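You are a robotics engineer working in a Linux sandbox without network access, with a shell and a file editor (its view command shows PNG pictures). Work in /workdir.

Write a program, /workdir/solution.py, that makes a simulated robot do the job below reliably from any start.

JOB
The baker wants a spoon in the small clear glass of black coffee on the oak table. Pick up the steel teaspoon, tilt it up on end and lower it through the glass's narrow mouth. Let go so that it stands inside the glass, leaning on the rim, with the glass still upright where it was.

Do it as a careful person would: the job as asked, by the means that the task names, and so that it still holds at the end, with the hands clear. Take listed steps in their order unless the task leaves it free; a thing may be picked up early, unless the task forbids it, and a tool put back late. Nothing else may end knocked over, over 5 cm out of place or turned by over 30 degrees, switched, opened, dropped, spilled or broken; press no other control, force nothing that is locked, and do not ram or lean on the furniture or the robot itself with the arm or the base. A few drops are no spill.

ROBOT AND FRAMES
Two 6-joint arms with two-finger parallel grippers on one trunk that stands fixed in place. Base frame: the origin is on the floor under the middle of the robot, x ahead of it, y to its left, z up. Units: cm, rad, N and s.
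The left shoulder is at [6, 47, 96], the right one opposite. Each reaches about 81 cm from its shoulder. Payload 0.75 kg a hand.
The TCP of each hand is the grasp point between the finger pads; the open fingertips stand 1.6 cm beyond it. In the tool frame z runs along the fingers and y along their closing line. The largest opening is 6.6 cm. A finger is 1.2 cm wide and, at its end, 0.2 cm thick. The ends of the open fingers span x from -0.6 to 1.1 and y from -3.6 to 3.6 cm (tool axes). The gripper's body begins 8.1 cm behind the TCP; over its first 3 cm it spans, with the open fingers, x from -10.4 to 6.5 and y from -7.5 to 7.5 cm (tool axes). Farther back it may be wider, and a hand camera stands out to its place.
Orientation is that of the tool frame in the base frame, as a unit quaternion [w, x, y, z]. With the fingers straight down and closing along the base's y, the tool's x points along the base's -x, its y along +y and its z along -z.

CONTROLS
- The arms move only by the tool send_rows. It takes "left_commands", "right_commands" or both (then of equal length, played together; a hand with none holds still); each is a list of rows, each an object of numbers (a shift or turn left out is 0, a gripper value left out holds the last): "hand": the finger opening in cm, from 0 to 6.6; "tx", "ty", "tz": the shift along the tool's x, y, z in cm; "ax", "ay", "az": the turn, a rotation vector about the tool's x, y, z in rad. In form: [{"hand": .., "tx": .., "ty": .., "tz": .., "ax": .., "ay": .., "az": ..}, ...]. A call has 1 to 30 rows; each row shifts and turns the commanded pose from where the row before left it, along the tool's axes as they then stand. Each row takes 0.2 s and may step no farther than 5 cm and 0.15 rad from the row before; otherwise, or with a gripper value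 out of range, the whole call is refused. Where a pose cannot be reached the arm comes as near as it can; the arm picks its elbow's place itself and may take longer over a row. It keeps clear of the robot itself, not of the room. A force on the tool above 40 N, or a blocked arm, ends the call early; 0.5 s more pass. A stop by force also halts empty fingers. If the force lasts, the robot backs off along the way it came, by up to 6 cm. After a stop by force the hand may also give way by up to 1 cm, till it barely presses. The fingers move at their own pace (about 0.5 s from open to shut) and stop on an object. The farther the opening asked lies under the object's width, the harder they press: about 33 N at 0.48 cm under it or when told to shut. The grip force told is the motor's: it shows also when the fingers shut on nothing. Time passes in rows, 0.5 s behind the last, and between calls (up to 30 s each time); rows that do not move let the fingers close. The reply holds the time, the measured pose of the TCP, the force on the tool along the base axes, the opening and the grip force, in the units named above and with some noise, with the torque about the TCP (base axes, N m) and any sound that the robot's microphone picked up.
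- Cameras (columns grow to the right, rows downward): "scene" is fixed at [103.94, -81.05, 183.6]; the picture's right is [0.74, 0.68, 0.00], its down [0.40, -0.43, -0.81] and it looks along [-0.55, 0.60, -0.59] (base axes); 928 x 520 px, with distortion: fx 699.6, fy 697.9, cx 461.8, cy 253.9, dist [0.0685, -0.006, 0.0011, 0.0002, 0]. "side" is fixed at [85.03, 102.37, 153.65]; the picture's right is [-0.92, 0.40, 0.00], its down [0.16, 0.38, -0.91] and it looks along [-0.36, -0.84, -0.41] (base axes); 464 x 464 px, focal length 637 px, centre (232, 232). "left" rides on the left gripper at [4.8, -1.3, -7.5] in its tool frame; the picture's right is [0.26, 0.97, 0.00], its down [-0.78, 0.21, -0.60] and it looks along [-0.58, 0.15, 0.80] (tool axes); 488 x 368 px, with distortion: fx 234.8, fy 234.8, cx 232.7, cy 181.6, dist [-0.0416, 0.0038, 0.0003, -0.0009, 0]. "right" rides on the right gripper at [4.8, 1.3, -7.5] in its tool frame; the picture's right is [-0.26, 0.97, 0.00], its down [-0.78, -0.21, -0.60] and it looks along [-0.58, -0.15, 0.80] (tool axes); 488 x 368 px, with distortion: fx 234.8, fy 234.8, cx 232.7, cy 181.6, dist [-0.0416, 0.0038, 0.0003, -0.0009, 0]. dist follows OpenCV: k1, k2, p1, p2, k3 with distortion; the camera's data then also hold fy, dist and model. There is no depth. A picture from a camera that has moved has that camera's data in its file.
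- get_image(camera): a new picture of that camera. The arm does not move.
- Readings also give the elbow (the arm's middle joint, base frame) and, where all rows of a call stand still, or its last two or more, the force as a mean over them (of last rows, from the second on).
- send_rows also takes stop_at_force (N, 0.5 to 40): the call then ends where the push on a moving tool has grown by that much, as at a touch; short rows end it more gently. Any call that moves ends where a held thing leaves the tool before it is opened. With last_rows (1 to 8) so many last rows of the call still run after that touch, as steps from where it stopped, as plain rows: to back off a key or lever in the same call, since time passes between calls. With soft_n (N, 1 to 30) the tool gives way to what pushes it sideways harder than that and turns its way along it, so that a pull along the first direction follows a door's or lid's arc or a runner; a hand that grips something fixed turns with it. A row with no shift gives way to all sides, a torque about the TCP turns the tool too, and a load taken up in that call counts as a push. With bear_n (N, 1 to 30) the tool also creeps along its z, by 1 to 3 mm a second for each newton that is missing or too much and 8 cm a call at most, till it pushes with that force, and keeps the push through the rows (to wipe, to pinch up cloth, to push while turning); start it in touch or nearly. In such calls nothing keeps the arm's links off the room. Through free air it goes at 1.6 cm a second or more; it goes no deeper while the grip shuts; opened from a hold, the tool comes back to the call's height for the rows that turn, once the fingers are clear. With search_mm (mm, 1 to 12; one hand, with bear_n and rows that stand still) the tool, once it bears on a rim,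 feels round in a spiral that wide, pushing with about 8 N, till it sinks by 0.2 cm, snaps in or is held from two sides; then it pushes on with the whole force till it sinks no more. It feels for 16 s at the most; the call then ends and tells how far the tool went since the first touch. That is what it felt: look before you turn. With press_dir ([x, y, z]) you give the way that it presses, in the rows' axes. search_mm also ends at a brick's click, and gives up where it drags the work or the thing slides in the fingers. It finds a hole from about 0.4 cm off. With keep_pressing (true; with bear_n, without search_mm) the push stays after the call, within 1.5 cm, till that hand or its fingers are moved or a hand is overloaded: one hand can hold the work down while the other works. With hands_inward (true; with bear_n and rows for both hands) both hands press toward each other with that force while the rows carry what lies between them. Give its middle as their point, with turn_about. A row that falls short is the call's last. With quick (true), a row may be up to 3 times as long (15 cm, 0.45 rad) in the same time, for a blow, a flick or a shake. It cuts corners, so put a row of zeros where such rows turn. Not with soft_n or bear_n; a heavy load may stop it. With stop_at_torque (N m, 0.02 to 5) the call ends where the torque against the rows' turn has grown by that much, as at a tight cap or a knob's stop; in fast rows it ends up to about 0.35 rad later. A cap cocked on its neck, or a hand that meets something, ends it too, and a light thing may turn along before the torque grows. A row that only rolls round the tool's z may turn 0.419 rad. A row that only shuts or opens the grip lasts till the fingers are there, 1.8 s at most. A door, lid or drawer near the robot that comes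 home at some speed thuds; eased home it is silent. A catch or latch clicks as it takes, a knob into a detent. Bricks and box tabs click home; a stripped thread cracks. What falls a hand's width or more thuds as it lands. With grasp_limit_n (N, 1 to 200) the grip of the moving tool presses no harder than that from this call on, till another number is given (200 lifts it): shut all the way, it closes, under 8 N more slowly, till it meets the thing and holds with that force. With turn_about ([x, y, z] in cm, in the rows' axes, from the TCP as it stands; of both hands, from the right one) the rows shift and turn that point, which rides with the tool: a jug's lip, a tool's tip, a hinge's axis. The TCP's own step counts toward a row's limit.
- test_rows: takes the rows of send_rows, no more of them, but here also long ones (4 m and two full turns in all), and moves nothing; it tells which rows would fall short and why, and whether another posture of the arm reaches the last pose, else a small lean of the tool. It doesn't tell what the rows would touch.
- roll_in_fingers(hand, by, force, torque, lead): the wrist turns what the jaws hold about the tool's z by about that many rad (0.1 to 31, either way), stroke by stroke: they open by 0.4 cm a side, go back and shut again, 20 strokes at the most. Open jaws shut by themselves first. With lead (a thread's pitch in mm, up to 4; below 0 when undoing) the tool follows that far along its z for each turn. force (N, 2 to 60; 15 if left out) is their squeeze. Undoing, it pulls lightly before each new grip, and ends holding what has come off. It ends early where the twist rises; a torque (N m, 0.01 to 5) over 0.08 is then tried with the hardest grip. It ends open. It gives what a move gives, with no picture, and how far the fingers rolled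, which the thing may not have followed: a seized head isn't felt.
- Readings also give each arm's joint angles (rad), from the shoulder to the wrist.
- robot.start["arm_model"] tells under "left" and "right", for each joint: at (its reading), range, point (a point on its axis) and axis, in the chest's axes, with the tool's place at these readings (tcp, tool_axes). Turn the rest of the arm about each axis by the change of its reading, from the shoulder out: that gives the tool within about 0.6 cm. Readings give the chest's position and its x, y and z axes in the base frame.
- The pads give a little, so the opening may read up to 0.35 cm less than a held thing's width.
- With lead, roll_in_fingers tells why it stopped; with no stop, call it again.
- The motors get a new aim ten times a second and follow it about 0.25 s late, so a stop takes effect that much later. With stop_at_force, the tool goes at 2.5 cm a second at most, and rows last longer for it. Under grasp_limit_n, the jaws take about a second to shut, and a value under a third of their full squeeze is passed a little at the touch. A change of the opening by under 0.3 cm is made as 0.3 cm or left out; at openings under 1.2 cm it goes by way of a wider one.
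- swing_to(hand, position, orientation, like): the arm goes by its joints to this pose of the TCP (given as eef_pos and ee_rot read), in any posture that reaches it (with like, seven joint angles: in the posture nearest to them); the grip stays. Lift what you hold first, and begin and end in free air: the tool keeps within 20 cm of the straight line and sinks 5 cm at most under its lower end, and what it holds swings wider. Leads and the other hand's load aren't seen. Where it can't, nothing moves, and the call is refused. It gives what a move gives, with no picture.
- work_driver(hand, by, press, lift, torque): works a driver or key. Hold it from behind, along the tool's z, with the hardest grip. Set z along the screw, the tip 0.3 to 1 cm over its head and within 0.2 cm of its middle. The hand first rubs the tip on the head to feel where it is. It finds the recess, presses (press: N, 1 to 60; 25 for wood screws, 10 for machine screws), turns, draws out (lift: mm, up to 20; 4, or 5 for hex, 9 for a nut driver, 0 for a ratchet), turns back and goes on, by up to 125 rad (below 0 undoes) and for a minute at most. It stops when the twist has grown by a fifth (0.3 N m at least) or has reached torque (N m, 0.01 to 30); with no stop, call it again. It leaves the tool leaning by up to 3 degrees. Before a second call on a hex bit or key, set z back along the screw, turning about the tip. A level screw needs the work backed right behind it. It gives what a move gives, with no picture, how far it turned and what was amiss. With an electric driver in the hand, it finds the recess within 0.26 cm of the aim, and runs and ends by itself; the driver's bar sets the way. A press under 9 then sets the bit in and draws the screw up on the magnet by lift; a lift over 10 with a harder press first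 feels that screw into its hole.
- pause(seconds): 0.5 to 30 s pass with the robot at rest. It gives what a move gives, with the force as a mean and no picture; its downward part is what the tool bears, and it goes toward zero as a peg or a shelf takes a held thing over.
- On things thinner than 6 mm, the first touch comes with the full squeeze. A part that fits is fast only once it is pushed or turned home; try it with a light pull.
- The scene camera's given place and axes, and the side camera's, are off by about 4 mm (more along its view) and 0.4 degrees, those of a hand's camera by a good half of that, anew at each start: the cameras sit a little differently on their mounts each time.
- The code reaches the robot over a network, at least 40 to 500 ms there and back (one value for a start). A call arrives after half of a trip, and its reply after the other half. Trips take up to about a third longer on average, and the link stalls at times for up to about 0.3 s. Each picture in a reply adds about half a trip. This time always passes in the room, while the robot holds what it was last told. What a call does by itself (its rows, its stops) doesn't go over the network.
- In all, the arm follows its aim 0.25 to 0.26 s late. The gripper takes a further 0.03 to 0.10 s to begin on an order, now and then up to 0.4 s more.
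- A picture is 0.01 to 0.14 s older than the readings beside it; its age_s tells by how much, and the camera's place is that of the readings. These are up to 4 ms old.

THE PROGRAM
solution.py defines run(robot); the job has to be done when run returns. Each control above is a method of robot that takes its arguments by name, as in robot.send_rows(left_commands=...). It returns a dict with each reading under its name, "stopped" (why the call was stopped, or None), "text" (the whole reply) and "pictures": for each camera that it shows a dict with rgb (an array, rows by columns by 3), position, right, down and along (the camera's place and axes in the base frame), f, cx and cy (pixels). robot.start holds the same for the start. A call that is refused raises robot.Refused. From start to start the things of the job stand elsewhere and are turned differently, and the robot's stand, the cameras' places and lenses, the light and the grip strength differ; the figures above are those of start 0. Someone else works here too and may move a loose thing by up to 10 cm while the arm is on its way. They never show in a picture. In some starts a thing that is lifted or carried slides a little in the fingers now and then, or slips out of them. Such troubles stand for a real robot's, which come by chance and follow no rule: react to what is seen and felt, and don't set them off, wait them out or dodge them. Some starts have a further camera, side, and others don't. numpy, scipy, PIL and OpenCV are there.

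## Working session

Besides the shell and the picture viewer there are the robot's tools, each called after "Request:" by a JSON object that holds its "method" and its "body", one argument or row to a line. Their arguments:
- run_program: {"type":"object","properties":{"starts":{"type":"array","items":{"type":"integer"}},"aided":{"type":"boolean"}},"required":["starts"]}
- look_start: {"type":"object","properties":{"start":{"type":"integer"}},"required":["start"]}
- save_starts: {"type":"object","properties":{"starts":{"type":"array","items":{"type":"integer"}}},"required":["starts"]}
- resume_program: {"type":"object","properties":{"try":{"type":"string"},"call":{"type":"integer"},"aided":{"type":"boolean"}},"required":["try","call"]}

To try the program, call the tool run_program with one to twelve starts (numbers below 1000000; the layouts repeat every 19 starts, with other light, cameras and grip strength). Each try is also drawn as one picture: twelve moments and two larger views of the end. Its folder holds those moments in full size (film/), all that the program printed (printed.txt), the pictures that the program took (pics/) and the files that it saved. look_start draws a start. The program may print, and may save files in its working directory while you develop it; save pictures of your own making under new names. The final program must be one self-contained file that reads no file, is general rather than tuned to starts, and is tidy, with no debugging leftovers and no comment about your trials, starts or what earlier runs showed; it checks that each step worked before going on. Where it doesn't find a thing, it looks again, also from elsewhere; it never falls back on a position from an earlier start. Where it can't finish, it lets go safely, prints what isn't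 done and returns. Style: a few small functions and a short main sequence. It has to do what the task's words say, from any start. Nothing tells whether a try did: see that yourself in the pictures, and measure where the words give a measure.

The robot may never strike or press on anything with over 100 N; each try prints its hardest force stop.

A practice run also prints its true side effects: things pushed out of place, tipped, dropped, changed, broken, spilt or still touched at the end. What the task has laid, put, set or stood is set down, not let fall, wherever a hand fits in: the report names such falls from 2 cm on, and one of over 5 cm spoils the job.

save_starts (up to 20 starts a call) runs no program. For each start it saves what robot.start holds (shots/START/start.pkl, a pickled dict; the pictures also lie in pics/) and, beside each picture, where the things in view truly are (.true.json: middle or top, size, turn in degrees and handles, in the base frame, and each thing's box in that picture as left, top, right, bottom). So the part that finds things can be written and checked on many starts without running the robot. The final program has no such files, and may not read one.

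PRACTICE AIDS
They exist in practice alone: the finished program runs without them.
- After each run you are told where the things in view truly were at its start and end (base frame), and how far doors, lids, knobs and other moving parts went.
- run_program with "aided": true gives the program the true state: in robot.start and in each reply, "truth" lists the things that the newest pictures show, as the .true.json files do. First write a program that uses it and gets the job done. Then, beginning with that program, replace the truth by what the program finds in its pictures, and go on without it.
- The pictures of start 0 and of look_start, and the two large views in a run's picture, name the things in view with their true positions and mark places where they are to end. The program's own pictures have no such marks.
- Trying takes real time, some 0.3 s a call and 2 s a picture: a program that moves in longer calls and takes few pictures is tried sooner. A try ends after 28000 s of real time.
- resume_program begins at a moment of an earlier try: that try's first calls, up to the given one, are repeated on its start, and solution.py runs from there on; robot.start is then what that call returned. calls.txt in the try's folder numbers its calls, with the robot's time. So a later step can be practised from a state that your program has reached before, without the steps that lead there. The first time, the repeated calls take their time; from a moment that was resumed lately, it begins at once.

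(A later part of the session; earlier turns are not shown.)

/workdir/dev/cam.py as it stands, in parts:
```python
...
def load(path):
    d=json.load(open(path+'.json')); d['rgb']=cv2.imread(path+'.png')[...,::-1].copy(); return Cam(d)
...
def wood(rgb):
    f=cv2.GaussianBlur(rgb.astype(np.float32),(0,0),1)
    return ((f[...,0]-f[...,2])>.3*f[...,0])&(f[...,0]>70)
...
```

View /tmp/a.png

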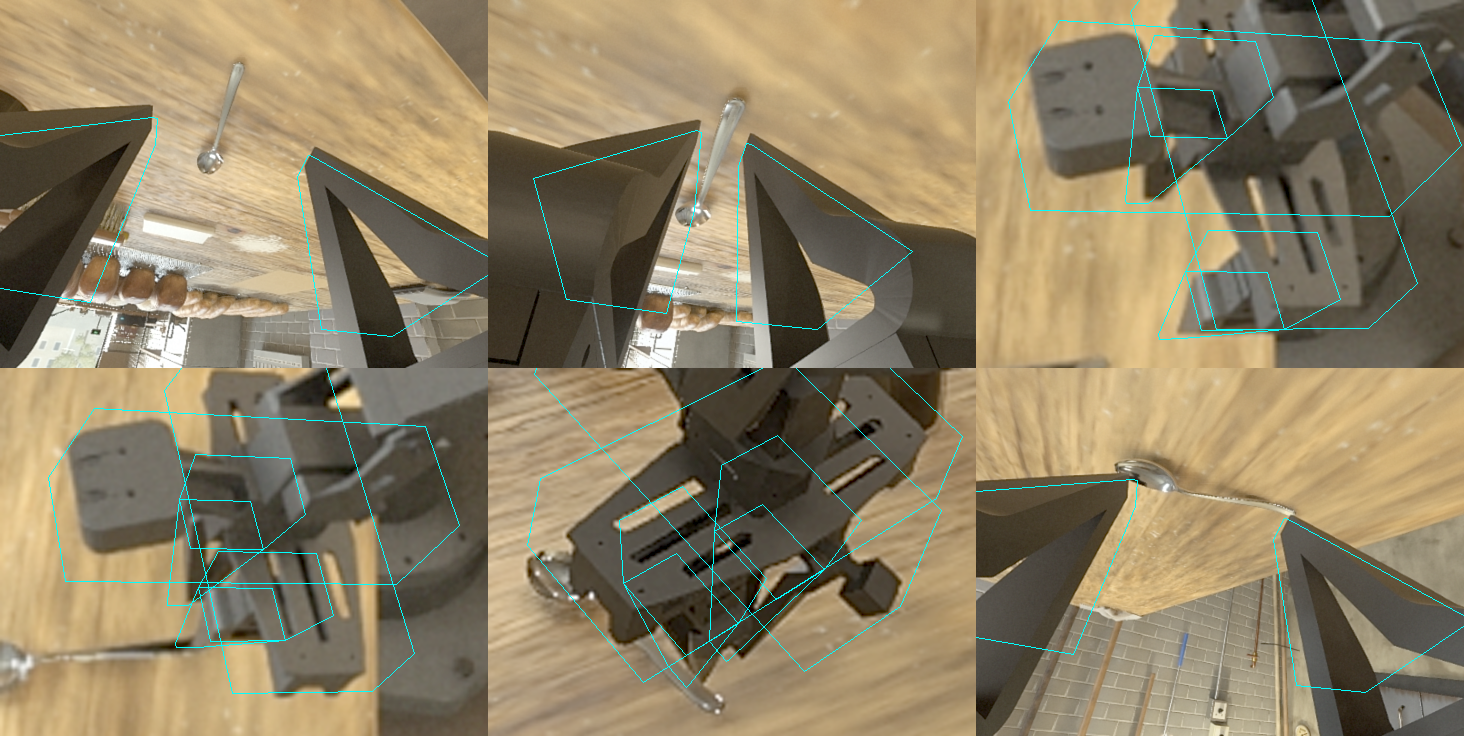

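```bash
cd /workdir; cat > dev/main.py <<'EOF'
"""Stand the teaspoon, bowl down, in the glass of coffee.

Lengths are in cm. All places are in the frame of the scene camera's view of the table; the hand
cameras are tied to it by the wood's grain, which also tells where the hands truly are.
"""
import copy
import itertools
from collections import namedtuple

import cv2
import numpy as np
from scipy.optimize import least_squares
from scipy.spatial import cKDTree
from scipy.spatial.transform import Rotation

TABLE = 90.0
GLASS_HEIGHT, GLASS_RADIUS, GLASS_FLOOR = 8.5, 3.3, 0.7
GRIP_AT, NECK_AT = -2.8, 1.0            # along the spoon, from its middle toward the bowl
FINGERTIP = np.array([0.5, 0.0, 1.6])   # in the tool frame
OPEN, STRADDLE, LOOSE = 6.6, 2.0, 0.65  # finger openings
X, Y, UP = np.eye(3)
DEG = np.pi / 180

Pose = namedtuple("Pose", "p R")


class Setback(Exception):
    """A step did not work out."""


# ---------------------------------------------------------------- shapes

def unit(v):
    return v / np.linalg.norm(v)


def rot(vector):
    return Rotation.from_rotvec(vector).as_matrix()


def turn(R0, R1):
    """Rotation vector from R0 to R1, in R0's axes."""
    return Rotation.from_matrix(R0.T @ R1).as_rotvec()


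def triad(a, b):
    """Axes with x along a and y toward b."""
    z = unit(np.cross(a, b))
    return np.column_stack([unit(a), np.cross(z, unit(a)), z])


def heading(v):
    return np.arctan2(v[1], v[0])


def place(pose, points):
    return pose.p + points @ pose.R.T


def compose(a, b):
    return Pose(place(a, b.p), a.R @ b.R)


def relative(a, b):
    return Pose((b.p - a.p) @ a.R, a.R.T @ b.R)


def shifted(pose, by):
    return Pose(pose.p + by, pose.R)


def block(xs, ys, zs):
    return np.array(list(itertools.product(xs, ys, zs)), float)


def circle(radius, z):
    a = np.arange(24) * 15 * DEG
    return np.column_stack([radius * np.cos(a), radius * np.sin(a), np.full(24, z)])


def spoon_shape():
    """Convex pieces of the spoon as it lies on z = 0, with its bowl toward +x."""
    sections = [  # x, height of the edges, half width, depth under the edges
        (-7.0, .25, .15, .15), (-6.7, .22, .36, .16), (-5.7, .18, .40, .18), (-4.5, .33, .39, .18),
        (-3.3, .56, .36, .18), (-1.3, .95, .29, .18), (0.7, 1.27, .22, .18), (1.9, 1.40, .19, .20),
        (2.6, 1.30, .30, .25), (3.1, 1.20, .90, .60), (3.9, 1.10, 1.32, .95), (4.8, 1.00, 1.43, 1.0),
        (5.7, .93, 1.22, .80), (6.5, .87, .75, .45), (7.0, .83, .15, .10)]
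    a = np.linspace(0, np.pi, 5)
    ribs = [np.column_stack([np.full(5, x), w * np.cos(a), h - d * np.sin(a)]) for x, h, w, d in sections]
    return [np.vstack([r0, (r0 + r1) / 2, r1]) for r0, r1 in zip(ribs, ribs[1:])]


def hand_shape(gap):
    """Convex pieces of a gripper in its tool frame: two fingers, their rail, the cameras, the wrist."""
    g = gap / 2
    tip, root = block((-.1, 1.1), (g, g + .2), (1.6,)), block((-1.5, 2.0), (g + .45, g + 3), (-4.5,))
    finger = np.vstack([tip + (root - tip) * t for t in np.linspace(0, 1, 5)])
    return [finger, finger * (1, -1, 1),
            block(np.linspace(-3.5, 3.5, 3), np.linspace(-7.5, 7.5, 6), (-8.1, -11.5)),
            block(np.linspace(-10.4, 6.5, 7), (-2.5, 0, 2.5), (-8.1, -11, -14)),
            block((-4, 0, 4), (-4, 0, 4), (-14, -18, -22))]


SPOON = spoon_shape()
SPOON_POINTS = np.vstack(SPOON)[::4]
SPOON_TIP, SPOON_GRIP = np.array([7.0, 0, 0.8]), np.array([GRIP_AT, 0, 0.55])
COFFEE = [np.vstack([circle(2.3, 0.5), circle(2.8, 5.5)])]


def off_glass(points, glass):
    """Least distance of the points from the glass."""
    d = points - glass
    return np.hypot(np.maximum(np.hypot(d[:, 0], d[:, 1]) - GLASS_RADIUS, 0),
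                    np.maximum(d[:, 2] - GLASS_HEIGHT, 0)).min()


# ---------------------------------------------------------------- seeing

class View:
    """A picture and its camera."""

    def __init__(self, picture):
        self.rgb = picture["rgb"].astype(np.float32)
        axes = np.column_stack([picture["right"], picture["down"], picture["along"]])
        self.pose = Pose(np.array(picture["position"], float), Rotation.from_matrix(axes).as_matrix())
        self.f = np.array([picture["f"], picture.get("fy", picture["f"])])
        self.centre = np.array([picture["cx"], picture["cy"]])
        self.dist = np.array(picture.get("dist", np.zeros(5)), float)
        self.hands = []
        self.grade()

    def grade(self):
        """Rate each pixel: is it wood, how unlike the wood round it is it, how much darker?"""
        red, _, blue = cv2.split(cv2.GaussianBlur(self.rgb, (0, 0), 1))
        self.wood = ((red - blue > 0.3 * red) & (red > 70)).astype(np.float32)
        weight = self.wood[..., None]
        blur = lambda image: cv2.GaussianBlur(image, (0, 0), 14)
        usual = (self.rgb * weight).sum((0, 1)) / (weight.sum() + 1) + (1, 0, 0)
        around = (blur(self.rgb * weight) + 0.02 * usual) / (blur(self.wood)[..., None] + 0.02)
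        pale = 1 - (self.rgb[..., 0] - self.rgb[..., 2]) / np.maximum(around[..., 0] - around[..., 2], 5)
        shade = np.log((around[..., 1] + 8) / (self.rgb[..., 1] + 8))
        self.odd = np.clip(np.clip(pale, 0, 1) + 0.6 * np.abs(shade) - 0.12, 0, 1).astype(np.float32)
        self.dark = np.clip(shade / 1.2, 0, 1).astype(np.float32)

    def moved(self, change):
        other = copy.copy(self)
        other.pose = Pose(self.pose.p + change[:3], rot(change[3:]) @ self.pose.R)
        return other

    def pixels(self, points):
        q = (points - self.pose.p) @ self.pose.R
        x, y = (np.clip(q[..., i] / np.maximum(q[..., 2], 1e-3), -2, 2) for i in (0, 1))
        k1, k2, p1, p2, k3 = self.dist
        r = x * x + y * y
        g = 1 + r * (k1 + r * (k2 + r * k3))
        return self.centre + self.f * np.stack([x * g + 2 * p1 * x * y + p2 * (r + 2 * x * x),
                                                y * g + 2 * p2 * x * y + p1 * (r + 2 * y * y)], -1)

    def rays(self, pixels):
        flat = cv2.undistortPoints(((pixels - self.centre) / self.f).reshape(-1, 1, 2), np.eye(3), self.dist)
        return np.column_stack([flat[:, 0], np.ones(len(flat))]) @ self.pose.R.T

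    def on_table(self, pixels):
        rays = self.rays(pixels)
        return self.pose.p + rays * (TABLE - self.pose.p[2]) / rays[:, 2:]

    def sample(self, image, points, beyond=0.0):
        return cv2.remap(image, self.pixels(points).astype(np.float32), None, cv2.INTER_LINEAR, borderValue=beyond)

    def silhouette(self, pieces, corner=0, zoom=1, size=None):
        mask = np.zeros(self.wood.shape if size is None else size[::-1], np.uint8)
        for piece in pieces:
            hull = cv2.convexHull(np.round((self.pixels(piece) - corner) * zoom * 8).astype(np.int32))
            cv2.fillConvexPoly(mask, hull, 1, cv2.LINE_8, 3)
        return mask

    def shows(self, points):
        """Which points lie in the picture and not behind a hand?"""
        return self.sample(1 - self.silhouette(self.hands).astype(np.float32), points[None])[0] > 0.9


def table_grid(middle, half, step, height=0.0):
    x, y = np.meshgrid(*(m + np.arange(-half, half, step) for m in middle[:2]))
    return np.dstack([x, y, np.full_like(x, TABLE + height)])


def grain(view, grid):
    """The wood's grain seen from above, and where it is seen well."""
    sight = view.pose.p - grid
    seen = view.sample(cv2.erode(view.wood, np.ones((5, 5))), grid) > 0.99
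    seen = (seen & (sight[..., 2] > 0.3 * np.linalg.norm(sight, axis=-1))).astype(np.float32)
    light = (np.log(view.sample(view.rgb[..., 1].copy(), grid) + 5) * seen)
    fine, coarse = (cv2.GaussianBlur(light, (0, 0), s) / (cv2.GaussianBlur(seen, (0, 0), s) + 1e-4) for s in (1, 6))
    return (fine - coarse) * seen, seen


def match_grain(view, chart, grid, reach, half):
    """Pairs of a pixel of the view and the place on the table that has the same grain in the chart."""
    (mine, seen), (known, charted) = grain(view, grid), grain(chart, grid)
    step, pixels, places = grid[0, 1, 0] - grid[0, 0, 0], [], []
    for i, j in itertools.product(range(reach + half, len(grid) - reach - half, 6), repeat=2):
        patch, area = (np.s_[i - n:i + n + 1, j - n:j + n + 1] for n in (half, half + reach))
        if min(seen[patch].mean(), charted[patch].mean()) < 0.8:
            continue
        alike = cv2.matchTemplate(known[area], mine[patch], cv2.TM_CCOEFF_NORMED)
        _, best, _, (a, b) = cv2.minMaxLoc(alike)
        if best > 0.5 and 0 < min(a, b) and max(a, b) < 2 * reach:
            fine = [(v[0] - v[2]) / (2 * (v[0] + v[2] - 2 * v[1]) - 1e-9)
                    for v in (alike[b, a - 1:a + 2], alike[b - 1:b + 2, a])]
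            pixels.append(view.pixels(grid[i, j]))
            places.append(grid[i, j] + step * np.array([a - reach + fine[0], b - reach + fine[1], 0]))
    return np.array(pixels), np.array(places)


def register(view, chart):
    """The shift and turn of a camera that bring its view of the table onto the chart, or None."""
    middle = view.pose.p + view.pose.R[:, 2] * min(1.2 * (view.pose.p[2] - TABLE), 70)
    grid, change = table_grid(middle, 32, 0.2), np.zeros(6)
    for reach, half in ((25, 14), (7, 12), (3, 10), (3, 10)):
        pixels, places = match_grain(view.moved(change), chart, grid, reach, half)
        if len(pixels) < 12:
            return None
        misfit = lambda c: np.r_[(view.moved(c).on_table(pixels) - places)[:, :2].ravel() / 0.1, c[:3] / 2, c[3:] / 0.2]
        for loss in ("soft_l1", "cauchy"):
            change = least_squares(misfit, change, loss=loss).x
    error = np.median(np.abs(misfit(change)))
    note("register", len(pixels), round(error, 2), change[:3], change[3:] / DEG)
    plausible = np.linalg.norm(change[:3]) < 4 and np.linalg.norm(change[3:]) < 12 * DEG
    return change if plausible and len(pixels) >= 30 and error < 0.6 else None


def probes(view, shape, pose, band, count=150):
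    """Points in a thing's frame that are seen just inside and just outside its outline."""
    pieces = [place(pose, piece) for piece in shape]
    points = np.vstack(pieces)
    pixels, depth = view.pixels(points), (points - view.pose.p) @ view.pose.R[:, 2]
    zoom = 25 * max(np.median(depth), 5) / view.f[0]
    pad = (25 * band + 5) / zoom
    corner = pixels.min(0) - pad
    mask = view.silhouette(pieces, corner, zoom, np.minimum((pixels.max(0) + pad - corner) * zoom, 1000).astype(int))
    sides = []
    for side in (mask, 1 - mask):
        near = np.argwhere((side > 0) & (cv2.distanceTransform(side, cv2.DIST_L2, 3) < 25 * band))[:, ::-1]
        if not len(near):
            return None
        near = corner + near[np.random.default_rng(0).integers(len(near), size=count)] / zoom
        found = view.pose.p + view.rays(near) * depth[cKDTree(pixels).query(near)[1], None]
        sides.append((found[view.shows(found)] - pose.p) @ pose.R)
    return sides if min(map(len, sides)) > 0.3 * count else None


def contrast(view, rating, sides, places, turns):
    """For each of many poses: how much higher the rating is inside the outline than outside."""
    inside, outside = (view.sample(getattr(view, rating), places[:, None] + s @ turns.transpose(0, 2, 1)).mean(1)
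                       for s in sides)
    return inside - outside


def fit(views, rating, shape, pose, spread, bands, pivot=np.zeros(3), prior=0.0):
    """The pose near the given one whose outline suits the views best, and its contrast in each.

    spread: how far it may shift along its own axes and turn about them, round the pivot."""
    random, best, spread = np.random.default_rng(0), np.zeros(6), np.array(spread, float)
    width, start = spread, pose

    def poses(changes):
        turns = start.R @ rot(changes[:, 3:])
        return place(start, pivot + changes[:, :3]) - turns @ pivot, turns

    for band in bands:
        seen = [(view, sides) for view in views if (sides := probes(view, shape, pose, band))]
        if not seen:
            return pose, []
        for _ in range(5):
            changes = best + width * random.normal(size=(300, 6)) * (np.arange(300) > 0)[:, None]
            scores = np.array([contrast(view, rating, sides, *poses(changes)) for view, sides in seen])
            order = np.argsort(prior * ((changes / (spread + 1e-9)) ** 2).sum(1) - scores.sum(0))
            best, width = changes[order[0]], 0.4 * width + 0.6 * changes[order[:15]].std(0)
        pose, width = Pose(*(a[0] for a in poses(best[None]))), np.maximum(width, 0.25 * spread)
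    return pose, list(scores[:, order[0]])


def spots(view, rating, height, inner, outer, count):
    """Places on the table where a round patch stands out from what is round it."""
    grid = table_grid((55, 0), 55, 0.4, height)
    radius = 0.4 * np.hypot(*np.mgrid[-20:21, -20:21])
    disc, ring = radius < inner, (radius > outer) & (radius < outer + 1)
    standing_out = cv2.filter2D(view.sample(getattr(view, rating), grid, 1.0), -1, disc / disc.sum() - ring / ring.sum())
    peaks = (standing_out == cv2.dilate(standing_out, np.ones((7, 7)))) & (standing_out > 0.1)
    return grid[peaks][np.argsort(-standing_out[peaks])[:count]] - height * UP


def fit_glass(views, near):
    pose, scores = fit(views, "dark", COFFEE, Pose(near, np.eye(3)), (.8, .8, 0, 0, 0, 0), (1.0, 0.4))
    return pose.p, max(scores, default=0)


def fit_lying_spoon(view, near):
    pose, scores = fit([view], "odd", SPOON, near, (.5, .4, 0, 0, 0, .05), (0.7, 0.4))
    return pose, max(scores, default=0)


def glasses_in(view):
    return [fit_glass([view], spot) for spot in spots(view, "dark", 4, 2.3, 5.5, 6)]


def spoons_in(view):
    """Try a spoon in every direction from each spot that may be its bowl."""
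    found, jitter = [], np.random.default_rng(0).uniform(-1, 1, (150, 3)) * (0.5, 0.5, 0.27)
    for bowl in spots(view, "odd", 0.8, 1.2, 2.6, 10):
        tried = []
        for R in rot(np.arange(0, 2 * np.pi, 0.5)[:, None] * UP):
            if sides := probes(view, SPOON, Pose(bowl - 4.8 * R[:, 0], R), 0.8, 80):
                turns = rot(jitter[:, 2:] * UP) @ R
                places = bowl + jitter * (1, 1, 0) - 4.8 * turns[:, :, 0]
                scores = contrast(view, "odd", sides, places, turns)
                tried.append((Pose(places[scores.argmax()], turns[scores.argmax()]), scores.max()))
        if tried:
            found.append(fit_lying_spoon(view, max(tried, key=lambda t: t[1])[0]))
    return found


# ---------------------------------------------------------------- moving

class Arm:
    """One arm: its kinematics, its readings, and how far the hand truly lies from them."""

    def __init__(self, robot, side):
        self.robot, self.side, self.reply = robot, side, robot.start
        model = robot.start["arm_model"][side]
        shoulder, elbow, wrist = np.array(model["point"])[[1, 3, 5]]
        self.shoulder = shoulder + robot.start["chest position"]
        self.upper, self.fore, self.hand = np.linalg.norm(np.diff([shoulder, elbow, wrist, model["tcp"]], axis=0), axis=1)
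        self.crook = np.arctan2((elbow - shoulder) @ np.cross(model["axis"][1], UP), (elbow - shoulder)[2]) - model["at"][1]
        self.sense, self.limits = np.sign(model["axis"][0][2]), np.array(model["range"])
        self.offset, self.twist = np.zeros(3), np.eye(3)
        self.home, self.load = self.q, None

    @property
    def q(self):
        return np.array(self.reply[self.side + "_joint angles"])

    @property
    def gap(self):
        return self.reply[self.side + "_finger_gap"]

    @property
    def pose(self):
        R = Rotation.from_quat(self.reply[self.side + "_ee_rot"], scalar_first=True).as_matrix()
        return Pose(self.reply[self.side + "_eef_pos"] + self.offset, self.twist @ R)

    def forward(self, q):
        waist = rot(self.sense * q[0] * UP)
        upper, fore = waist @ rot((q[1] + self.crook) * Y), waist @ rot((q[1] + q[3]) * Y)
        R = fore @ Rotation.from_euler("ZYZ", [self.sense * q[4], q[5], self.sense * q[6]]).as_matrix()
        p = self.shoulder + self.upper * upper[:, 2] + self.fore * fore[:, 2] + self.hand * R[:, 2]
        return Pose(p + self.offset, self.twist @ R)

    def inverse(self, pose, spare=1.5):
        """Joint angles for a pose that is well within reach, else None."""
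        R = self.twist.T @ pose.R
        wrist = pose.p - self.offset - self.hand * R[:, 2] - self.shoulder
        a, b, d = self.upper, self.fore, np.linalg.norm(wrist)
        if not 20 < d < a + b - spare:
            return None
        upper = np.arccos(wrist[2] / d) - np.arccos((a * a + d * d - b * b) / (2 * a * d))
        fore = upper + np.arccos((d * d - a * a - b * b) / (2 * a * b))
        W = (rot(heading(wrist) * UP) @ rot(fore * Y)).T @ R
        q = np.array([self.sense * heading(wrist), upper - self.crook, 0, fore - upper + self.crook,
                      self.sense * heading(W[:, 2]), np.arccos(np.clip(W[2, 2], -1, 1)),
                      self.sense * np.arctan2(W[2, 1], -W[2, 0])])
        room = np.delete(np.minimum(q - self.limits[:, 0], self.limits[:, 1] - q), 2).min()
        return q if room > 0.08 * spare and q[5] > 0.3 else None

    def raised(self, q, by):
        """The posture with the hand so much higher, by the shoulder alone."""
        return q - np.eye(7)[1] * by / np.linalg.norm(self.forward(q).p - self.shoulder)

    def points(self, pose, gap=None):
        """Points on the hand and on what it holds."""
        parts = hand_shape(self.gap if gap is None else gap) + ([place(self.load, SPOON_POINTS)] if self.load else [])
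        return place(pose, np.vstack(parts))

    def send(self, rows, **options):
        for i in range(0, len(rows), 30):
            self.reply = self.robot.send_rows(**{self.side + "_commands": rows[i:i + 30]}, **options)
            note("   ", self.side, self.reply["time_s"], self.pose.p, self.gap, self.reply[self.side + "_ft_force"], self.reply["stopped"] or "")
            if self.reply["stopped"]:
                raise Setback(f"the {self.side} arm was stopped: {self.reply['stopped']}")

    def follow(self, path, step=2.5, **options):
        rows = []
        for a, b in zip([self.pose] + path, path):
            w = turn(a.R, b.R)
            n = int(max(np.linalg.norm(b.p - a.p) / step, np.linalg.norm(w) / 0.12)) + 1
            for i in range(n):
                values = np.r_[(b.p - a.p) @ a.R @ rot(w * i / n), w] / n
                rows.append(dict(zip(("tx", "ty", "tz", "ax", "ay", "az"), values.tolist())))
        self.send(rows, **options)

    def move(self, goal, within=0.25, tries=4, step=2.5):
        """Go straight to a pose, and correct what the soft joints leave undone."""
        for _ in range(tries):
            if np.linalg.norm(goal.p - self.pose.p) < within and np.linalg.norm(turn(self.pose.R, goal.R)) < 2 * DEG:
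                return
            self.follow([goal], step)

    def travel(self, q, glass):
        """Go to a posture by the joints, in an arc that clears the table and the glass."""
        share = np.linspace(0, 1, 17)[1:]
        for arc in range(0, 25, 3):
            path = [self.forward(self.raised(self.q + (q - self.q) * t, arc * min(1, 4 * t, 4 - 4 * t))) for t in share]
            points = np.vstack([self.points(pose) for pose in path[2:-3]])
            if points[:, 2].min() > TABLE + 4 and (glass is None or off_glass(points, glass) > 4):
                break
        note("travel", self.side, q, "arc", arc)
        self.follow(path, 3.5)
        self.move(path[-1], 1.0, 2)

    def lift(self, by):
        self.move(self.forward(self.raised(self.q, by)), 1.0, 2)

    def grip(self, gap, **options):
        self.send([{"hand": gap}], **options)

    def press(self, path, seconds=1.0):
        """Follow a path, or stay, with the fingertips bearing lightly on the table."""
        self.follow(path or [self.pose] * int(seconds / 0.2), 1.0, bear_n=3, press_dir=(-UP @ self.pose.R).tolist())


# ---------------------------------------------------------------- planning

def astride(spoon, along, lean, tilt=0.0, side=1, skew=0.0):
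    """The tool's pose with its fingertips on the table either side of the handle.

    It points toward the bowl by lean and sideways by tilt; side 1 has the camera over the handle's end."""
    level = rot(heading(spoon.R[:, 0]) * UP + skew * UP)
    R = level @ rot(tilt * X) @ rot(-lean * Y) @ np.diag([-side, side, -1])
    p = place(spoon, along * X) - R @ FINGERTIP
    p[2] = TABLE - (np.vstack(hand_shape(LOOSE)[:2]) @ R[2]).min()
    return Pose(p, R)


def fits(arm, pose, glass, spare=1.5):
    """Can the hand come down to this pose?"""
    above = shifted(pose, 3 * UP)
    return (arm.inverse(pose, spare) is not None and arm.inverse(above, spare) is not None
            and off_glass(arm.points(pose, STRADDLE), glass) > spare
            and arm.points(pose, STRADDLE)[40:, 2].min() > TABLE + 2)


def plan_entry(arm, held, glass):
    """The tool's pose with the held spoon standing on the glass's floor, leaning a little away from the hand."""
    tip, grip = place(held, SPOON_TIP), place(held, SPOON_GRIP)
    options = itertools.product((12, 17, 8, 22, 3), (25, -25, 15, -15, 35, -35))
    plans = []
    for lean, aside in options:
        ahead = rot((heading(glass - arm.shoulder) + aside * DEG) * UP)[:, 0]
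        R = triad(-UP - np.tan(lean * DEG) * ahead, ahead) @ triad(tip - grip, UP).T
        pose = Pose(glass + (GLASS_FLOOR + 0.3) * UP - 0.04 * lean * ahead - R @ tip, R)
        low, high = arm.inverse(pose), arm.inverse(shifted(pose, (GLASS_HEIGHT + 1.5) * UP))
        hand = place(pose, np.vstack(hand_shape(STRADDLE)))
        if low is not None and high is not None and hand[:, 2].min() > TABLE + 2.5 and off_glass(hand, glass) > 0.8:
            plans.append((abs(lean - 13) / 5 + abs(aside) / 50 + abs(high[6] - arm.q[6]) / 4 + 0.4 / min(low[5], high[5]), pose))
    return min(plans, key=lambda plan: plan[0])[1] if plans else None


def plan_grasp(arm, spoon, glass, spare=1.5):
    """A level pinch of the handle's edges from which the spoon can be stood in the glass, or None."""
    for skew, lean in itertools.product((0, 9, -9), (12, 7, 17, 2, 22)):
        how = dict(along=GRIP_AT, lean=lean * DEG, skew=skew * DEG)
        pose = astride(spoon, **how)
        if fits(arm, pose, glass, spare) and plan_entry(arm, relative(pose, spoon), glass):
            return how
    return None


def slide_path(spoon, goal, how):
    """Poses of the spoon and of the tool, which comes upright on the way."""
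    for t in np.linspace(0, 1, 7):
        lying = Pose(spoon.p + (goal.p - spoon.p) * t, spoon.R @ rot(turn(spoon.R, goal.R) * t))
        yield lying, astride(lying, **{**how, "lean": how["lean"] * (1 - t), "tilt": how["tilt"] * (1 - t)})


def plan_slide(arm, spoon, glass, free):
    """How to straddle the spoon's neck, and where to slide it so that it can be picked up."""
    angles = np.arange(-40, 41, 5) * DEG
    holds = sorted(itertools.product(angles, angles, (1, -1)), key=lambda h: h[0] ** 2 + 2 * h[1] ** 2 - 0.03 * h[2])
    holds = (dict(along=NECK_AT, lean=lean, tilt=tilt, side=side) for lean, tilt, side in holds)
    holds = list(itertools.islice((how for how in holds if fits(arm, astride(spoon, **how), glass)), 6))
    steps = np.arange(-24, 25, 2.0)
    moves = sorted(block(steps, steps, np.arange(-120, 121, 30)), key=lambda m: np.hypot(m[0], m[1]) + abs(m[2]) / 15)
    for dx, dy, spin in moves if holds else ():
        goal = Pose(spoon.p + (dx, dy, 0), rot(spin * DEG * UP) @ spoon.R)
        points = place(goal, SPOON_POINTS)
        if free(points) < 4 or off_glass(points, glass) < 7 or not plan_grasp(arm, goal, glass, 3.5):
            continue
        for how in holds:
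            path = list(slide_path(spoon, goal, how))
            postures = [arm.inverse(tool, 1.0) for _, tool in path]
            room = [off_glass(place(lying, SPOON_POINTS), glass) for lying, _ in path]
            if (all(q is not None for q in postures) and np.abs(np.diff(postures, axis=0)).max() < 1
                    and min(room) >= min(room[0], 2) and all(off_glass(arm.points(t, LOOSE), glass) > 1.5 for _, t in path)):
                return how, goal
    raise Setback("the spoon lies where no hand can take it")


def plan_watch(arm, glass):
    """A posture from which the hand's camera sees the glass and the air above it."""
    target, sight = glass + 10 * UP, unit(np.array([-0.33, -0.15 * arm.sense * -1, 0.93]))
    for distance, down, aside in itertools.product((24, 28, 32, 37, 43), (40, 33, 26), (0, 15, -15)):
        look = rot((heading(glass - arm.shoulder) + aside * DEG) * UP) @ rot(down * DEG * Y) @ X
        R = triad(look, -UP) @ triad(sight, X).T
        q = arm.inverse(Pose(target - distance * look - R @ (4.8, 0, -7.5), R))
        if q is not None:
            return q
    return None


# ---------------------------------------------------------------- the job

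class Job:
    def __init__(self, robot):
        self.robot = robot
        self.chart = View(robot.start["pictures"]["scene"])
        self.arms = {side: Arm(robot, side) for side in ("left", "right")}
        self.arm, self.watcher = self.arms.values()
        self.glass = None

    def look(self, camera):
        """A new view, tied to the chart; a hand's own view also corrects that hand's pose."""
        view = View(self.robot.get_image(camera=camera)["pictures"][camera])
        if arm := self.arms.get(camera):
            read = Pose(arm.pose.p - arm.offset, arm.twist.T @ arm.pose.R)
            mount = relative(read, view.pose)
            view.pose = compose(arm.pose, mount)
            change = register(view, self.chart)
            if change is not None:
                view = view.moved(change)
                R = view.pose.R @ mount.R.T
                arm.offset, arm.twist = view.pose.p - R @ mount.p - read.p, R @ read.R.T
        view.hands = [place(arm.pose, piece) for arm in self.arms.values()
                      for piece in hand_shape(arm.gap)[:2 if arm.side == camera else None]]
        return view

    def free(self, points):
        """Least distance of the points from the table's edges."""
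        if not hasattr(self, "room"):
            grid = table_grid((55, 0), 55, 0.5)
            bare = cv2.morphologyEx(self.chart.sample(self.chart.wood, grid, 1.0).round().astype(np.uint8), cv2.MORPH_OPEN, np.ones((3, 3)))
            self.room = 0.5 * cv2.distanceTransform(cv2.morphologyEx(bare, cv2.MORPH_CLOSE, np.ones((25, 25))), cv2.DIST_L2, 5)
        cells = np.clip(((points[:, :2] - (0, -55)) / 0.5).astype(int), 0, 219)
        return self.room[cells[:, 1], cells[:, 0]].min()

    def survey(self):
        view = self.look("scene")
        self.glass, score = max(glasses_in(view), key=lambda f: f[1])
        spoon, score2 = max(spoons_in(view), key=lambda f: f[1])
        note("survey", self.glass, round(score, 2), spoon.p, heading(spoon.R[:, 0]) / DEG, round(score2, 2))
        return spoon

    def sight_spoon(self, spoon):
        seen, score = fit_lying_spoon(self.look(self.arm.side), spoon)
        note("sight", seen.p - spoon.p, turn(spoon.R, seen.R)[2] / DEG, round(score, 2))
        if score < 0.25:
            raise Setback("the spoon is not where it was")
        return seen

    def straddle(self, spoon, how):
        """Bring the fingertips down on the table either side of the handle."""
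        arm = self.arm
        note("straddle", how)
        arm.travel(arm.raised(arm.inverse(shifted(astride(spoon, **how), 3 * UP), 0.3), 7), self.glass)
        spoon = self.sight_spoon(spoon)
        arm.grip(4.0)
        arm.move(shifted(astride(spoon, **how), 3 * UP), 0.5, 2)
        spoon = self.sight_spoon(spoon)
        goal = astride(spoon, **how)
        note("goal", goal.p)
        arm.grip(STRADDLE)
        arm.move(shifted(goal, 1.2 * UP), 0.2)
        arm.follow([goal], 0.6)
        arm.press([])
        note("down", arm.pose.p - goal.p, turn(goal.R, arm.pose.R) / DEG)
        return spoon

    def slide_closer(self, spoon):
        arm = self.arm
        how, goal = plan_slide(arm, spoon, self.glass, self.free)
        note("slide to", goal.p, heading(goal.R[:, 0]) / DEG)
        spoon = self.straddle(spoon, how)
        arm.grip(LOOSE)
        arm.press([tool for _, tool in slide_path(spoon, goal, how)][1:])
        self.look(arm.side)
        arm.grip(STRADDLE)
        arm.lift(10)
        arm.grip(OPEN)
        arm.travel(arm.home, self.glass)

    def pick_up(self, spoon, how):
        arm = self.arm
        spoon = self.straddle(spoon, how)
        arm.grip(0.0)
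        if arm.gap < 0.1:
            raise Setback("the fingers missed the handle")
        arm.load = relative(arm.pose, spoon)
        arm.load = shifted(arm.load, -place(arm.load, SPOON_GRIP)[1] * Y)
        self.look(arm.side)
        arm.lift(5)

    def sight_load(self):
        arm = self.arm
        views = [self.look(camera) for camera in (arm.side, self.watcher.side, "scene")]
        was = compose(arm.pose, arm.load)
        spoon, scores = fit(views, "odd", SPOON, was, (.5, .2, .3, .25, .15, .05), (0.8, 0.5, 0.35), SPOON_GRIP, 0.005)
        glass, score = fit_glass(views[1:], self.glass)
        note("load", np.array(scores), "tip", place(spoon, SPOON_TIP), place(spoon, SPOON_TIP) - place(was, SPOON_TIP), turn(was.R, spoon.R) / DEG, "glass", glass - self.glass, round(score, 2))
        note_state(self, views, was, spoon)
        arm.load = relative(arm.pose, spoon)

    def stand_in_glass(self):
        arm = self.arm
        entry = plan_entry(arm, arm.load, self.glass)
        back = unit((arm.shoulder - self.glass) * (1, 1, 0))
        arm.travel(arm.inverse(shifted(entry, (GLASS_HEIGHT + 1.5) * UP + 7 * back), 0.3) , self.glass)
        self.sight_load()
        entry = plan_entry(arm, arm.load, self.glass)
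        arm.move(shifted(entry, (GLASS_HEIGHT + 1.5) * UP))
        self.sight_load()
        entry = plan_entry(arm, arm.load, self.glass)
        note("entry", entry.p)
        for height in (GLASS_HEIGHT + 0.5, 5.5, 2.5, 1.0, 0.0):
            arm.move(shifted(entry, height * UP), 0.3, 3, 1.0)
            if height in (5.5, 0.0):
                self.look(self.watcher.side)
        arm.grip(3.0)
        arm.load = None
        self.look(self.watcher.side)
        arm.follow([shifted(arm.pose, -8 * arm.pose.R[:, 2] + 3 * UP)])
        arm.travel(arm.home, self.glass)
        self.look(self.watcher.side)
        self.look("scene")


def run(robot):
    job = Job(robot)
    spoon = job.survey()
    job.watcher.travel(plan_watch(job.watcher, job.glass), job.glass)
    job.look(job.watcher.side)
    for attempt in range(4):
        try:
            if attempt:
                spoon = job.survey()
            how = plan_grasp(job.arm, spoon, job.glass)
            if not how:
                job.slide_closer(spoon)
                continue
            job.pick_up(spoon, how)
            job.stand_in_glass()
            return
        except Setback as why:
            print(why)
            job.arm.load = None
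            job.arm.grip(STRADDLE)
            job.arm.lift(8)
            job.arm.grip(OPEN)
            job.arm.travel(job.arm.home, job.glass)
EOF
cat > dev/shim.py <<'EOF'


# ---- development shim
import pickle as _pickle
np.set_printoptions(precision=2, suppress=True, linewidth=200)
_STATES = []; _TRUTH = {}
def note(*a):
    print(*[round(float(x), 2) if isinstance(x, (float, np.floating)) else x for x in a])
def note_state(job, views, was, spoon):
    _STATES.append(dict(views=[dict(n=v.number, pose=tuple(v.pose), hands=v.hands) for v in views], was=tuple(was), spoon=tuple(spoon),
                        tool=tuple(job.arm.pose), gap=job.arm.gap, glass=job.glass, truth=dict(_TRUTH)))
    _pickle.dump(_STATES, open('states.pkl', 'wb'))
class _Spy:
    def __init__(s, robot): s.r = robot; s.start = robot.start; s.Refused = robot.Refused; s.last = {}
    def __getattr__(s, name):
        def call(**k):
            r = getattr(s.r, name)(**k)
            if name == 'get_image':
                for t in r.get('truth') or []:
                    _TRUTH[t['name']] = t
                    key = (t['centre'], t['yaw'], t['tilt'])
                    if t['name'] in ('teaspoon', 'coffee glass') and s.last.get(t['name']) != key:
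                        print('   TRUTH', t['name'], *key, t.get('handles', ''), t['foot_top_z']); s.last[t['name']] = key
            return r
        return call
_run, _init, _PICS = run, View.__init__, []
def _view_init(self, picture):
    _init(self, picture); self.number = len(_PICS); _PICS.append(picture)
View.__init__ = _view_init
def run(robot):
    try:
        _run(_Spy(robot))
    finally:
        _pickle.dump(_PICS, open('pics.pkl', 'wb'))
EOF
cat > dev/mk.sh <<'EOF'
cat /workdir/dev/main.py /workdir/dev/shim.py > /workdir/solution.py
EOF
sh dev/mk.sh; cat > dev/t4.py <<'EOF'
import sys; sys.path.insert(0,'/workdir')
from solution import *
import pickle,json,time
class R: pass
for s in range(19):
    r=R(); r.start=pickle.load(open(f'/workdir/shots/{s}/start.pkl','rb'))
    job=Job(r); a=job.arm
    if s==0:
        for b in job.arms.values(): print(b.forward(b.q).p-b.pose.p,turn(b.forward(b.q).R,b.pose.R),b.inverse(b.pose)-b.q)
    T=json.load(open(f'/workdir/shots/{s}/pics/000_scene.true.json'))['things']
    sp=Pose(np.r_[T[0]['centre'][:2],90],rot(T[0]['yaw']*DEG*UP)); g=np.r_[T[1]['centre'][:2],90]
    t=time.time(); how=plan_grasp(a,sp,g); out=[s,'edge %.0f'%job.free(place(sp,SPOON_POINTS))]
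    if not how:
        try:
            h,goal=plan_slide(a,sp,g,job.free); out+=['slide',round(h['lean']/DEG),round(h['tilt']/DEG),h['side'],(goal.p-sp.p)[:2],round(turn(sp.R,goal.R)[2]/DEG)]; sp=goal; how=plan_grasp(a,sp,g)
        except Setback as e: print(s,e); continue
    p=astride(sp,**how); e=plan_entry(a,relative(p,sp),g)
    w=plan_watch(job.watcher,g)
    print(*out,'grasp',round(how['lean']/DEG),round(how['skew']/DEG),'entry q',a.inverse(e)[4:],'z',e.R[:,2],'watch',job.watcher.forward(w).p-g,'%.1fs'%(time.time()-t))
EOF
python3 dev/t4.py
```

```text
[ 0.01 -0.02  0.03] [-0.  0.  0.] [-0. -0.  0.  0.  0. -0. -0.]
[ 0.    0.   -0.01] [ 0. -0. -0.] [-0. -0.  0.  0. -0. -0. -0.]
0 edge 27 slide 0 -30 1 [-8.  8.] 0 grasp 12 0 entry q [1.28 0.78 1.58] z [ 0.09 -0.92 -0.38] watch [-6.42 -8.37 21.51] 0.9s
1 edge 26 slide 0 -10 1 [-2.  2.] -30 grasp 12 0 entry q [1.01 0.38 2.02] z [ 0.5  -0.77 -0.38] watch [-8.08 -8.69 20.15] 0.1s
2 edge 28 slide -25 0 1 [-14.   6.] 0 grasp 7 0 entry q [1.34 0.57 1.65] z [ 0.42 -0.86 -0.3 ] watch [-8.02 -8.74 20.15] 0.7s
3 edge 14 slide -5 0 -1 [0. 0.] -120 grasp 12 0 entry q [1.23 0.36 1.82] z [ 0.52 -0.79 -0.32] watch [-8.25 -8.53 20.15] 0.2s
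4 edge 13 grasp 17 0 entry q [1.27 0.35 1.77] z [ 0.47 -0.83 -0.32] watch [-7.31 -7.6  21.51] 0.0s
5 edge 6 grasp 12 0 entry q [1.18 0.58 1.78] z [ 0.3  -0.87 -0.38] watch [-6.93 -7.95 21.51] 0.0s
6 edge 8 grasp 12 0 entry q [1.35 0.77 1.47] z [ 0.14 -0.91 -0.38] watch [-6.08 -8.62 21.51] 0.0s
7 edge 26 grasp 17 0 entry q [0.96 0.63 1.99] z [ 0.33 -0.82 -0.46] watch [-6.86 -8.01 21.51] 0.0s
8 edge 28 slide -15 0 1 [-8.  8.] 0 grasp 7 0 entry q [1.76 0.59 1.14] z [ 0.25 -0.92 -0.3 ] watch [-5.71 -8.86 21.51] 0.4s
9 edge 26 grasp 17 0 entry q [1.11 0.79 1.74] z [ 0.19 -0.87 -0.46] watch [-6.41 -8.37 21.51] 0.0s
10 edge 24 slide -5 0 1 [-2.  0.] -30 grasp 12 0 entry q [1.19 0.58 1.77] z [ 0.36 -0.85 -0.38] watch [-6.87 -8.   21.51] 0.1s
11 edge 10 grasp 12 0 entry q [1.24 0.78 1.64] z [ 0.24 -0.89 -0.38] watch [-7.53 -9.17 20.15] 0.0s
12 edge 26 slide -10 10 1 [-6.  4.] 30 grasp 12 0 entry q [1.3  0.77 1.56] z [ 0.12 -0.92 -0.38] watch [-6.36 -8.41 21.51] 0.5s
13 edge 22 slide -10 0 -1 [-8.  2.] 30 grasp 7 0 entry q [1.79 0.6  1.1 ] z [ 0.36 -0.88 -0.3 ] watch [-5.68 -8.89 21.51] 0.4s
14 edge 6 slide 0 5 1 [-2.  0.] 30 grasp 12 0 entry q [1.26 0.35 1.78] z [ 0.44 -0.84 -0.32] watch [-7.28 -7.63 21.51] 0.1s
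15 edge 28 grasp 17 0 entry q [-1.24  0.76 -1.54] z [ 0.87 -0.17 -0.46] watch [-5.65 -8.91 21.51] 0.0s
16 edge 0 grasp 12 0 entry q [1.17 0.58 1.79] z [ 0.45 -0.81 -0.38] watch [-8.59 -9.76 18.63] 0.0s
17 edge 32 slide -5 0 1 [-2.  0.] -60 grasp 12 0 entry q [1.16 0.58 1.81] z [ 0.34 -0.86 -0.38] watch [-6.96 -7.93 21.51] 0.1s
18 edge 21 slide 10 -5 1 [-2.  2.] 0 grasp 12 0 entry q [1.19 0.8  1.72] z [ 0.31 -0.87 -0.38] watch [-8.46 -9.88 18.63] 0.0s
```

Request:
{"method": "run_program", "body": {
  "starts": [6,0,2],
  "aided": true
}}

```text
start 6: the program crashed; ended at 5 s after 3 calls; force stops 0; side effects: none; picture: runs/005_start6/film.png
truly, at the start (base frame, cm): teaspoon middle [56.3, 22.1, 90.7], turned -30.0 degrees; coffee glass middle [49.4, 1.7, 94.3], turned 97.0 degrees
truly, at the end (base frame, cm): teaspoon middle [56.3, 22.1, 90.7], turned -30.0 degrees; coffee glass middle [49.4, 1.7, 94.3], turned 97.0 degrees; flour brush middle [64.4, -10.6, 93.9], turned 50.0 degrees; probe thermometer middle [75.8, -14.7, 91.0], turned 45.0 degrees; probe thermometer button middle [81.3, -9.2, 92.5], slid to -0.0 (shut 0.0, open 0.4); white dough scraper middle [80.4, 5.8, 90.8], turned 55.0 degrees
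truly, parts that move: probe thermometer button slides from 0 (shut) to 4 (open) mm: -0 at the start, -0 to -0 on the way, -0 at the end
   TRUTH teaspoon [56.3, 22.1, 90.7] -30.0 0 [[54.6, 23.0, 90.7]] [90.0, 91.4]
   TRUTH coffee glass [49.4, 1.7, 94.3] 97.0 0  [90.0, 98.5]
survey [49.81  1.88 90.  ] 0.5 [56.83 22.3  90.  ] -30.2 0.47
travel right [ 0.88  0.35  0.    1.01 -0.19  1.26  0.1 ] arc 0
    right 5.0 [ 43.62  -7.08 111.09] 6.6 [-12.0, -15.2, -9.3] 
Traceback (most recent call last):
  File "solution.py", line 699, in run
    _run(_Spy(robot))
    ~~~~^^^^^^^^^^^^^
  File "solution.py", line 649, in run
    job.look(job.watcher.side)
    ~~~~~~~~^^^^^^^^^^^^^^^^^^
  File "solution.py", line 532, in look
    view = View(self.robot.get_image(camera=camera)["pictures"][camera])
                ~~~~~~~~~~~~~~~~~~~~^^^^^^^^^^^^^^^
  File "solution.py", line 688, in call
    key = (t['centre'], t['yaw'], t['tilt'])
                        ~^^^^^^^
KeyError: 'yaw'

start 0: the program crashed; ended at 6 s after 3 calls; force stops 0; side effects: none; picture: runs/005_start0/film.png
truly, at the start (base frame, cm): teaspoon middle [63.4, 13.6, 90.7], turned 57.0 degrees; coffee glass middle [48.9, -2.6, 94.3], turned 52.0 degrees
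truly, at the end (base frame, cm): teaspoon middle [63.4, 13.6, 90.7], turned 57.0 degrees; coffee glass middle [48.9, -2.6, 94.3], turned 52.0 degrees; flour brush middle [64.4, -10.6, 93.9], turned 50.0 degrees; probe thermometer middle [75.8, -14.7, 91.0], turned 45.0 degrees; probe thermometer button middle [81.3, -9.2, 92.5], slid to -0.0 (shut 0.0, open 0.4)
truly, parts that move: probe thermometer button slides from 0 (shut) to 4 (open) mm: -0 at the start, -0 to -0 on the way, -0 at the end
   TRUTH teaspoon [63.4, 13.6, 90.7] 57.0 0 [[62.3, 11.9, 90.7]] [90.0, 91.4]
   TRUTH coffee glass [48.9, -2.6, 94.3] 52.0 0  [90.0, 98.5]
survey [48.83 -2.11 90.  ] 0.53 [63.32 14.12 90.  ] 57.66 0.43
travel right [ 0.86  0.2   0.    1.23 -0.2   1.19  0.12] arc 0
    right 5.2 [ 42.31 -10.83 111.  ] 6.6 [-10.4, -13.2, -7.4] 
Traceback (most recent call last):
  File "solution.py", line 699, in run
    _run(_Spy(robot))
    ~~~~^^^^^^^^^^^^^
  File "solution.py", line 649, in run
    job.look(job.watcher.side)
    ~~~~~~~~^^^^^^^^^^^^^^^^^^
  File "solution.py", line 532, in look
    view = View(self.robot.get_image(camera=camera)["pictures"][camera])
                ~~~~~~~~~~~~~~~~~~~~^^^^^^^^^^^^^^^
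  File "solution.py", line 688, in call
    key = (t['centre'], t['yaw'], t['tilt'])
                        ~^^^^^^^
KeyError: 'yaw'

start 2: the program crashed; ended at 5 s after 3 calls; force stops 0; side effects: none; picture: runs/005_start2/film.png
truly, at the start (base frame, cm): teaspoon middle [63.3, 13.9, 90.7], turned 129.0 degrees; coffee glass middle [61.2, 2.2, 94.3], turned -87.0 degrees
truly, at the end (base frame, cm): teaspoon middle [63.3, 13.9, 90.7], turned 129.0 degrees; coffee glass middle [61.2, 2.2, 94.3], turned -87.0 degrees; flour brush middle [67.9, -7.1, 93.9], turned 50.0 degrees; probe thermometer middle [79.4, -11.2, 91.0], turned 45.0 degrees; probe thermometer button middle [84.9, -5.7, 92.5], slid to -0.0 (shut 0.0, open 0.4); white dough scraper middle [83.9, 9.3, 90.8], turned 55.0 degrees
truly, parts that move: probe thermometer button slides from 0 (shut) to 4 (open) mm: -0 at the start, -0 to -0 on the way, -0 at the end
   TRUTH teaspoon [63.3, 13.9, 90.7] 129.0 0 [[64.5, 12.4, 90.7]] [90.0, 91.4]
   TRUTH coffee glass [61.2, 2.2, 94.3] -87.0 0  [90.0, 98.5]
survey [61.79  1.9  90.  ] 0.57 [63.86 13.85 90.  ] 128.54 0.51
travel right [ 0.76  0.58  0.    0.72 -0.2   1.19  0.11] arc 0
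    right 5.0 [ 53.39  -6.89 110.8 ] 6.6 [3.8, 3.8, 8.6] 
Traceback (most recent call last):
  File "solution.py", line 699, in run
    _run(_Spy(robot))
    ~~~~^^^^^^^^^^^^^
  File "solution.py", line 649, in run
    job.look(job.watcher.side)
    ~~~~~~~~^^^^^^^^^^^^^^^^^^
  File "solution.py", line 532, in look
    view = View(self.robot.get_image(camera=camera)["pictures"][camera])
                ~~~~~~~~~~~~~~~~~~~~^^^^^^^^^^^^^^^
  File "solution.py", line 688, in call
    key = (t['centre'], t['yaw'], t['tilt'])
                        ~^^^^^^^
KeyError: 'yaw'
```

```bash
cd /workdir; sed -i "s/key = (t\['centre'\], t\['yaw'\], t\['tilt'\])/key = (t.get('centre'), t.get('yaw'), t.get('tilt'))/" dev/shim.py; sed -i 's/itertools.product((24, 28, 32, 37, 43), (40, 33, 26), (0, 15, -15))/itertools.product((30, 34, 38, 44), (36, 30, 24), (0, 15, -15))/' dev/main.py; sh dev/mk.sh
```

```text
(no output)
```

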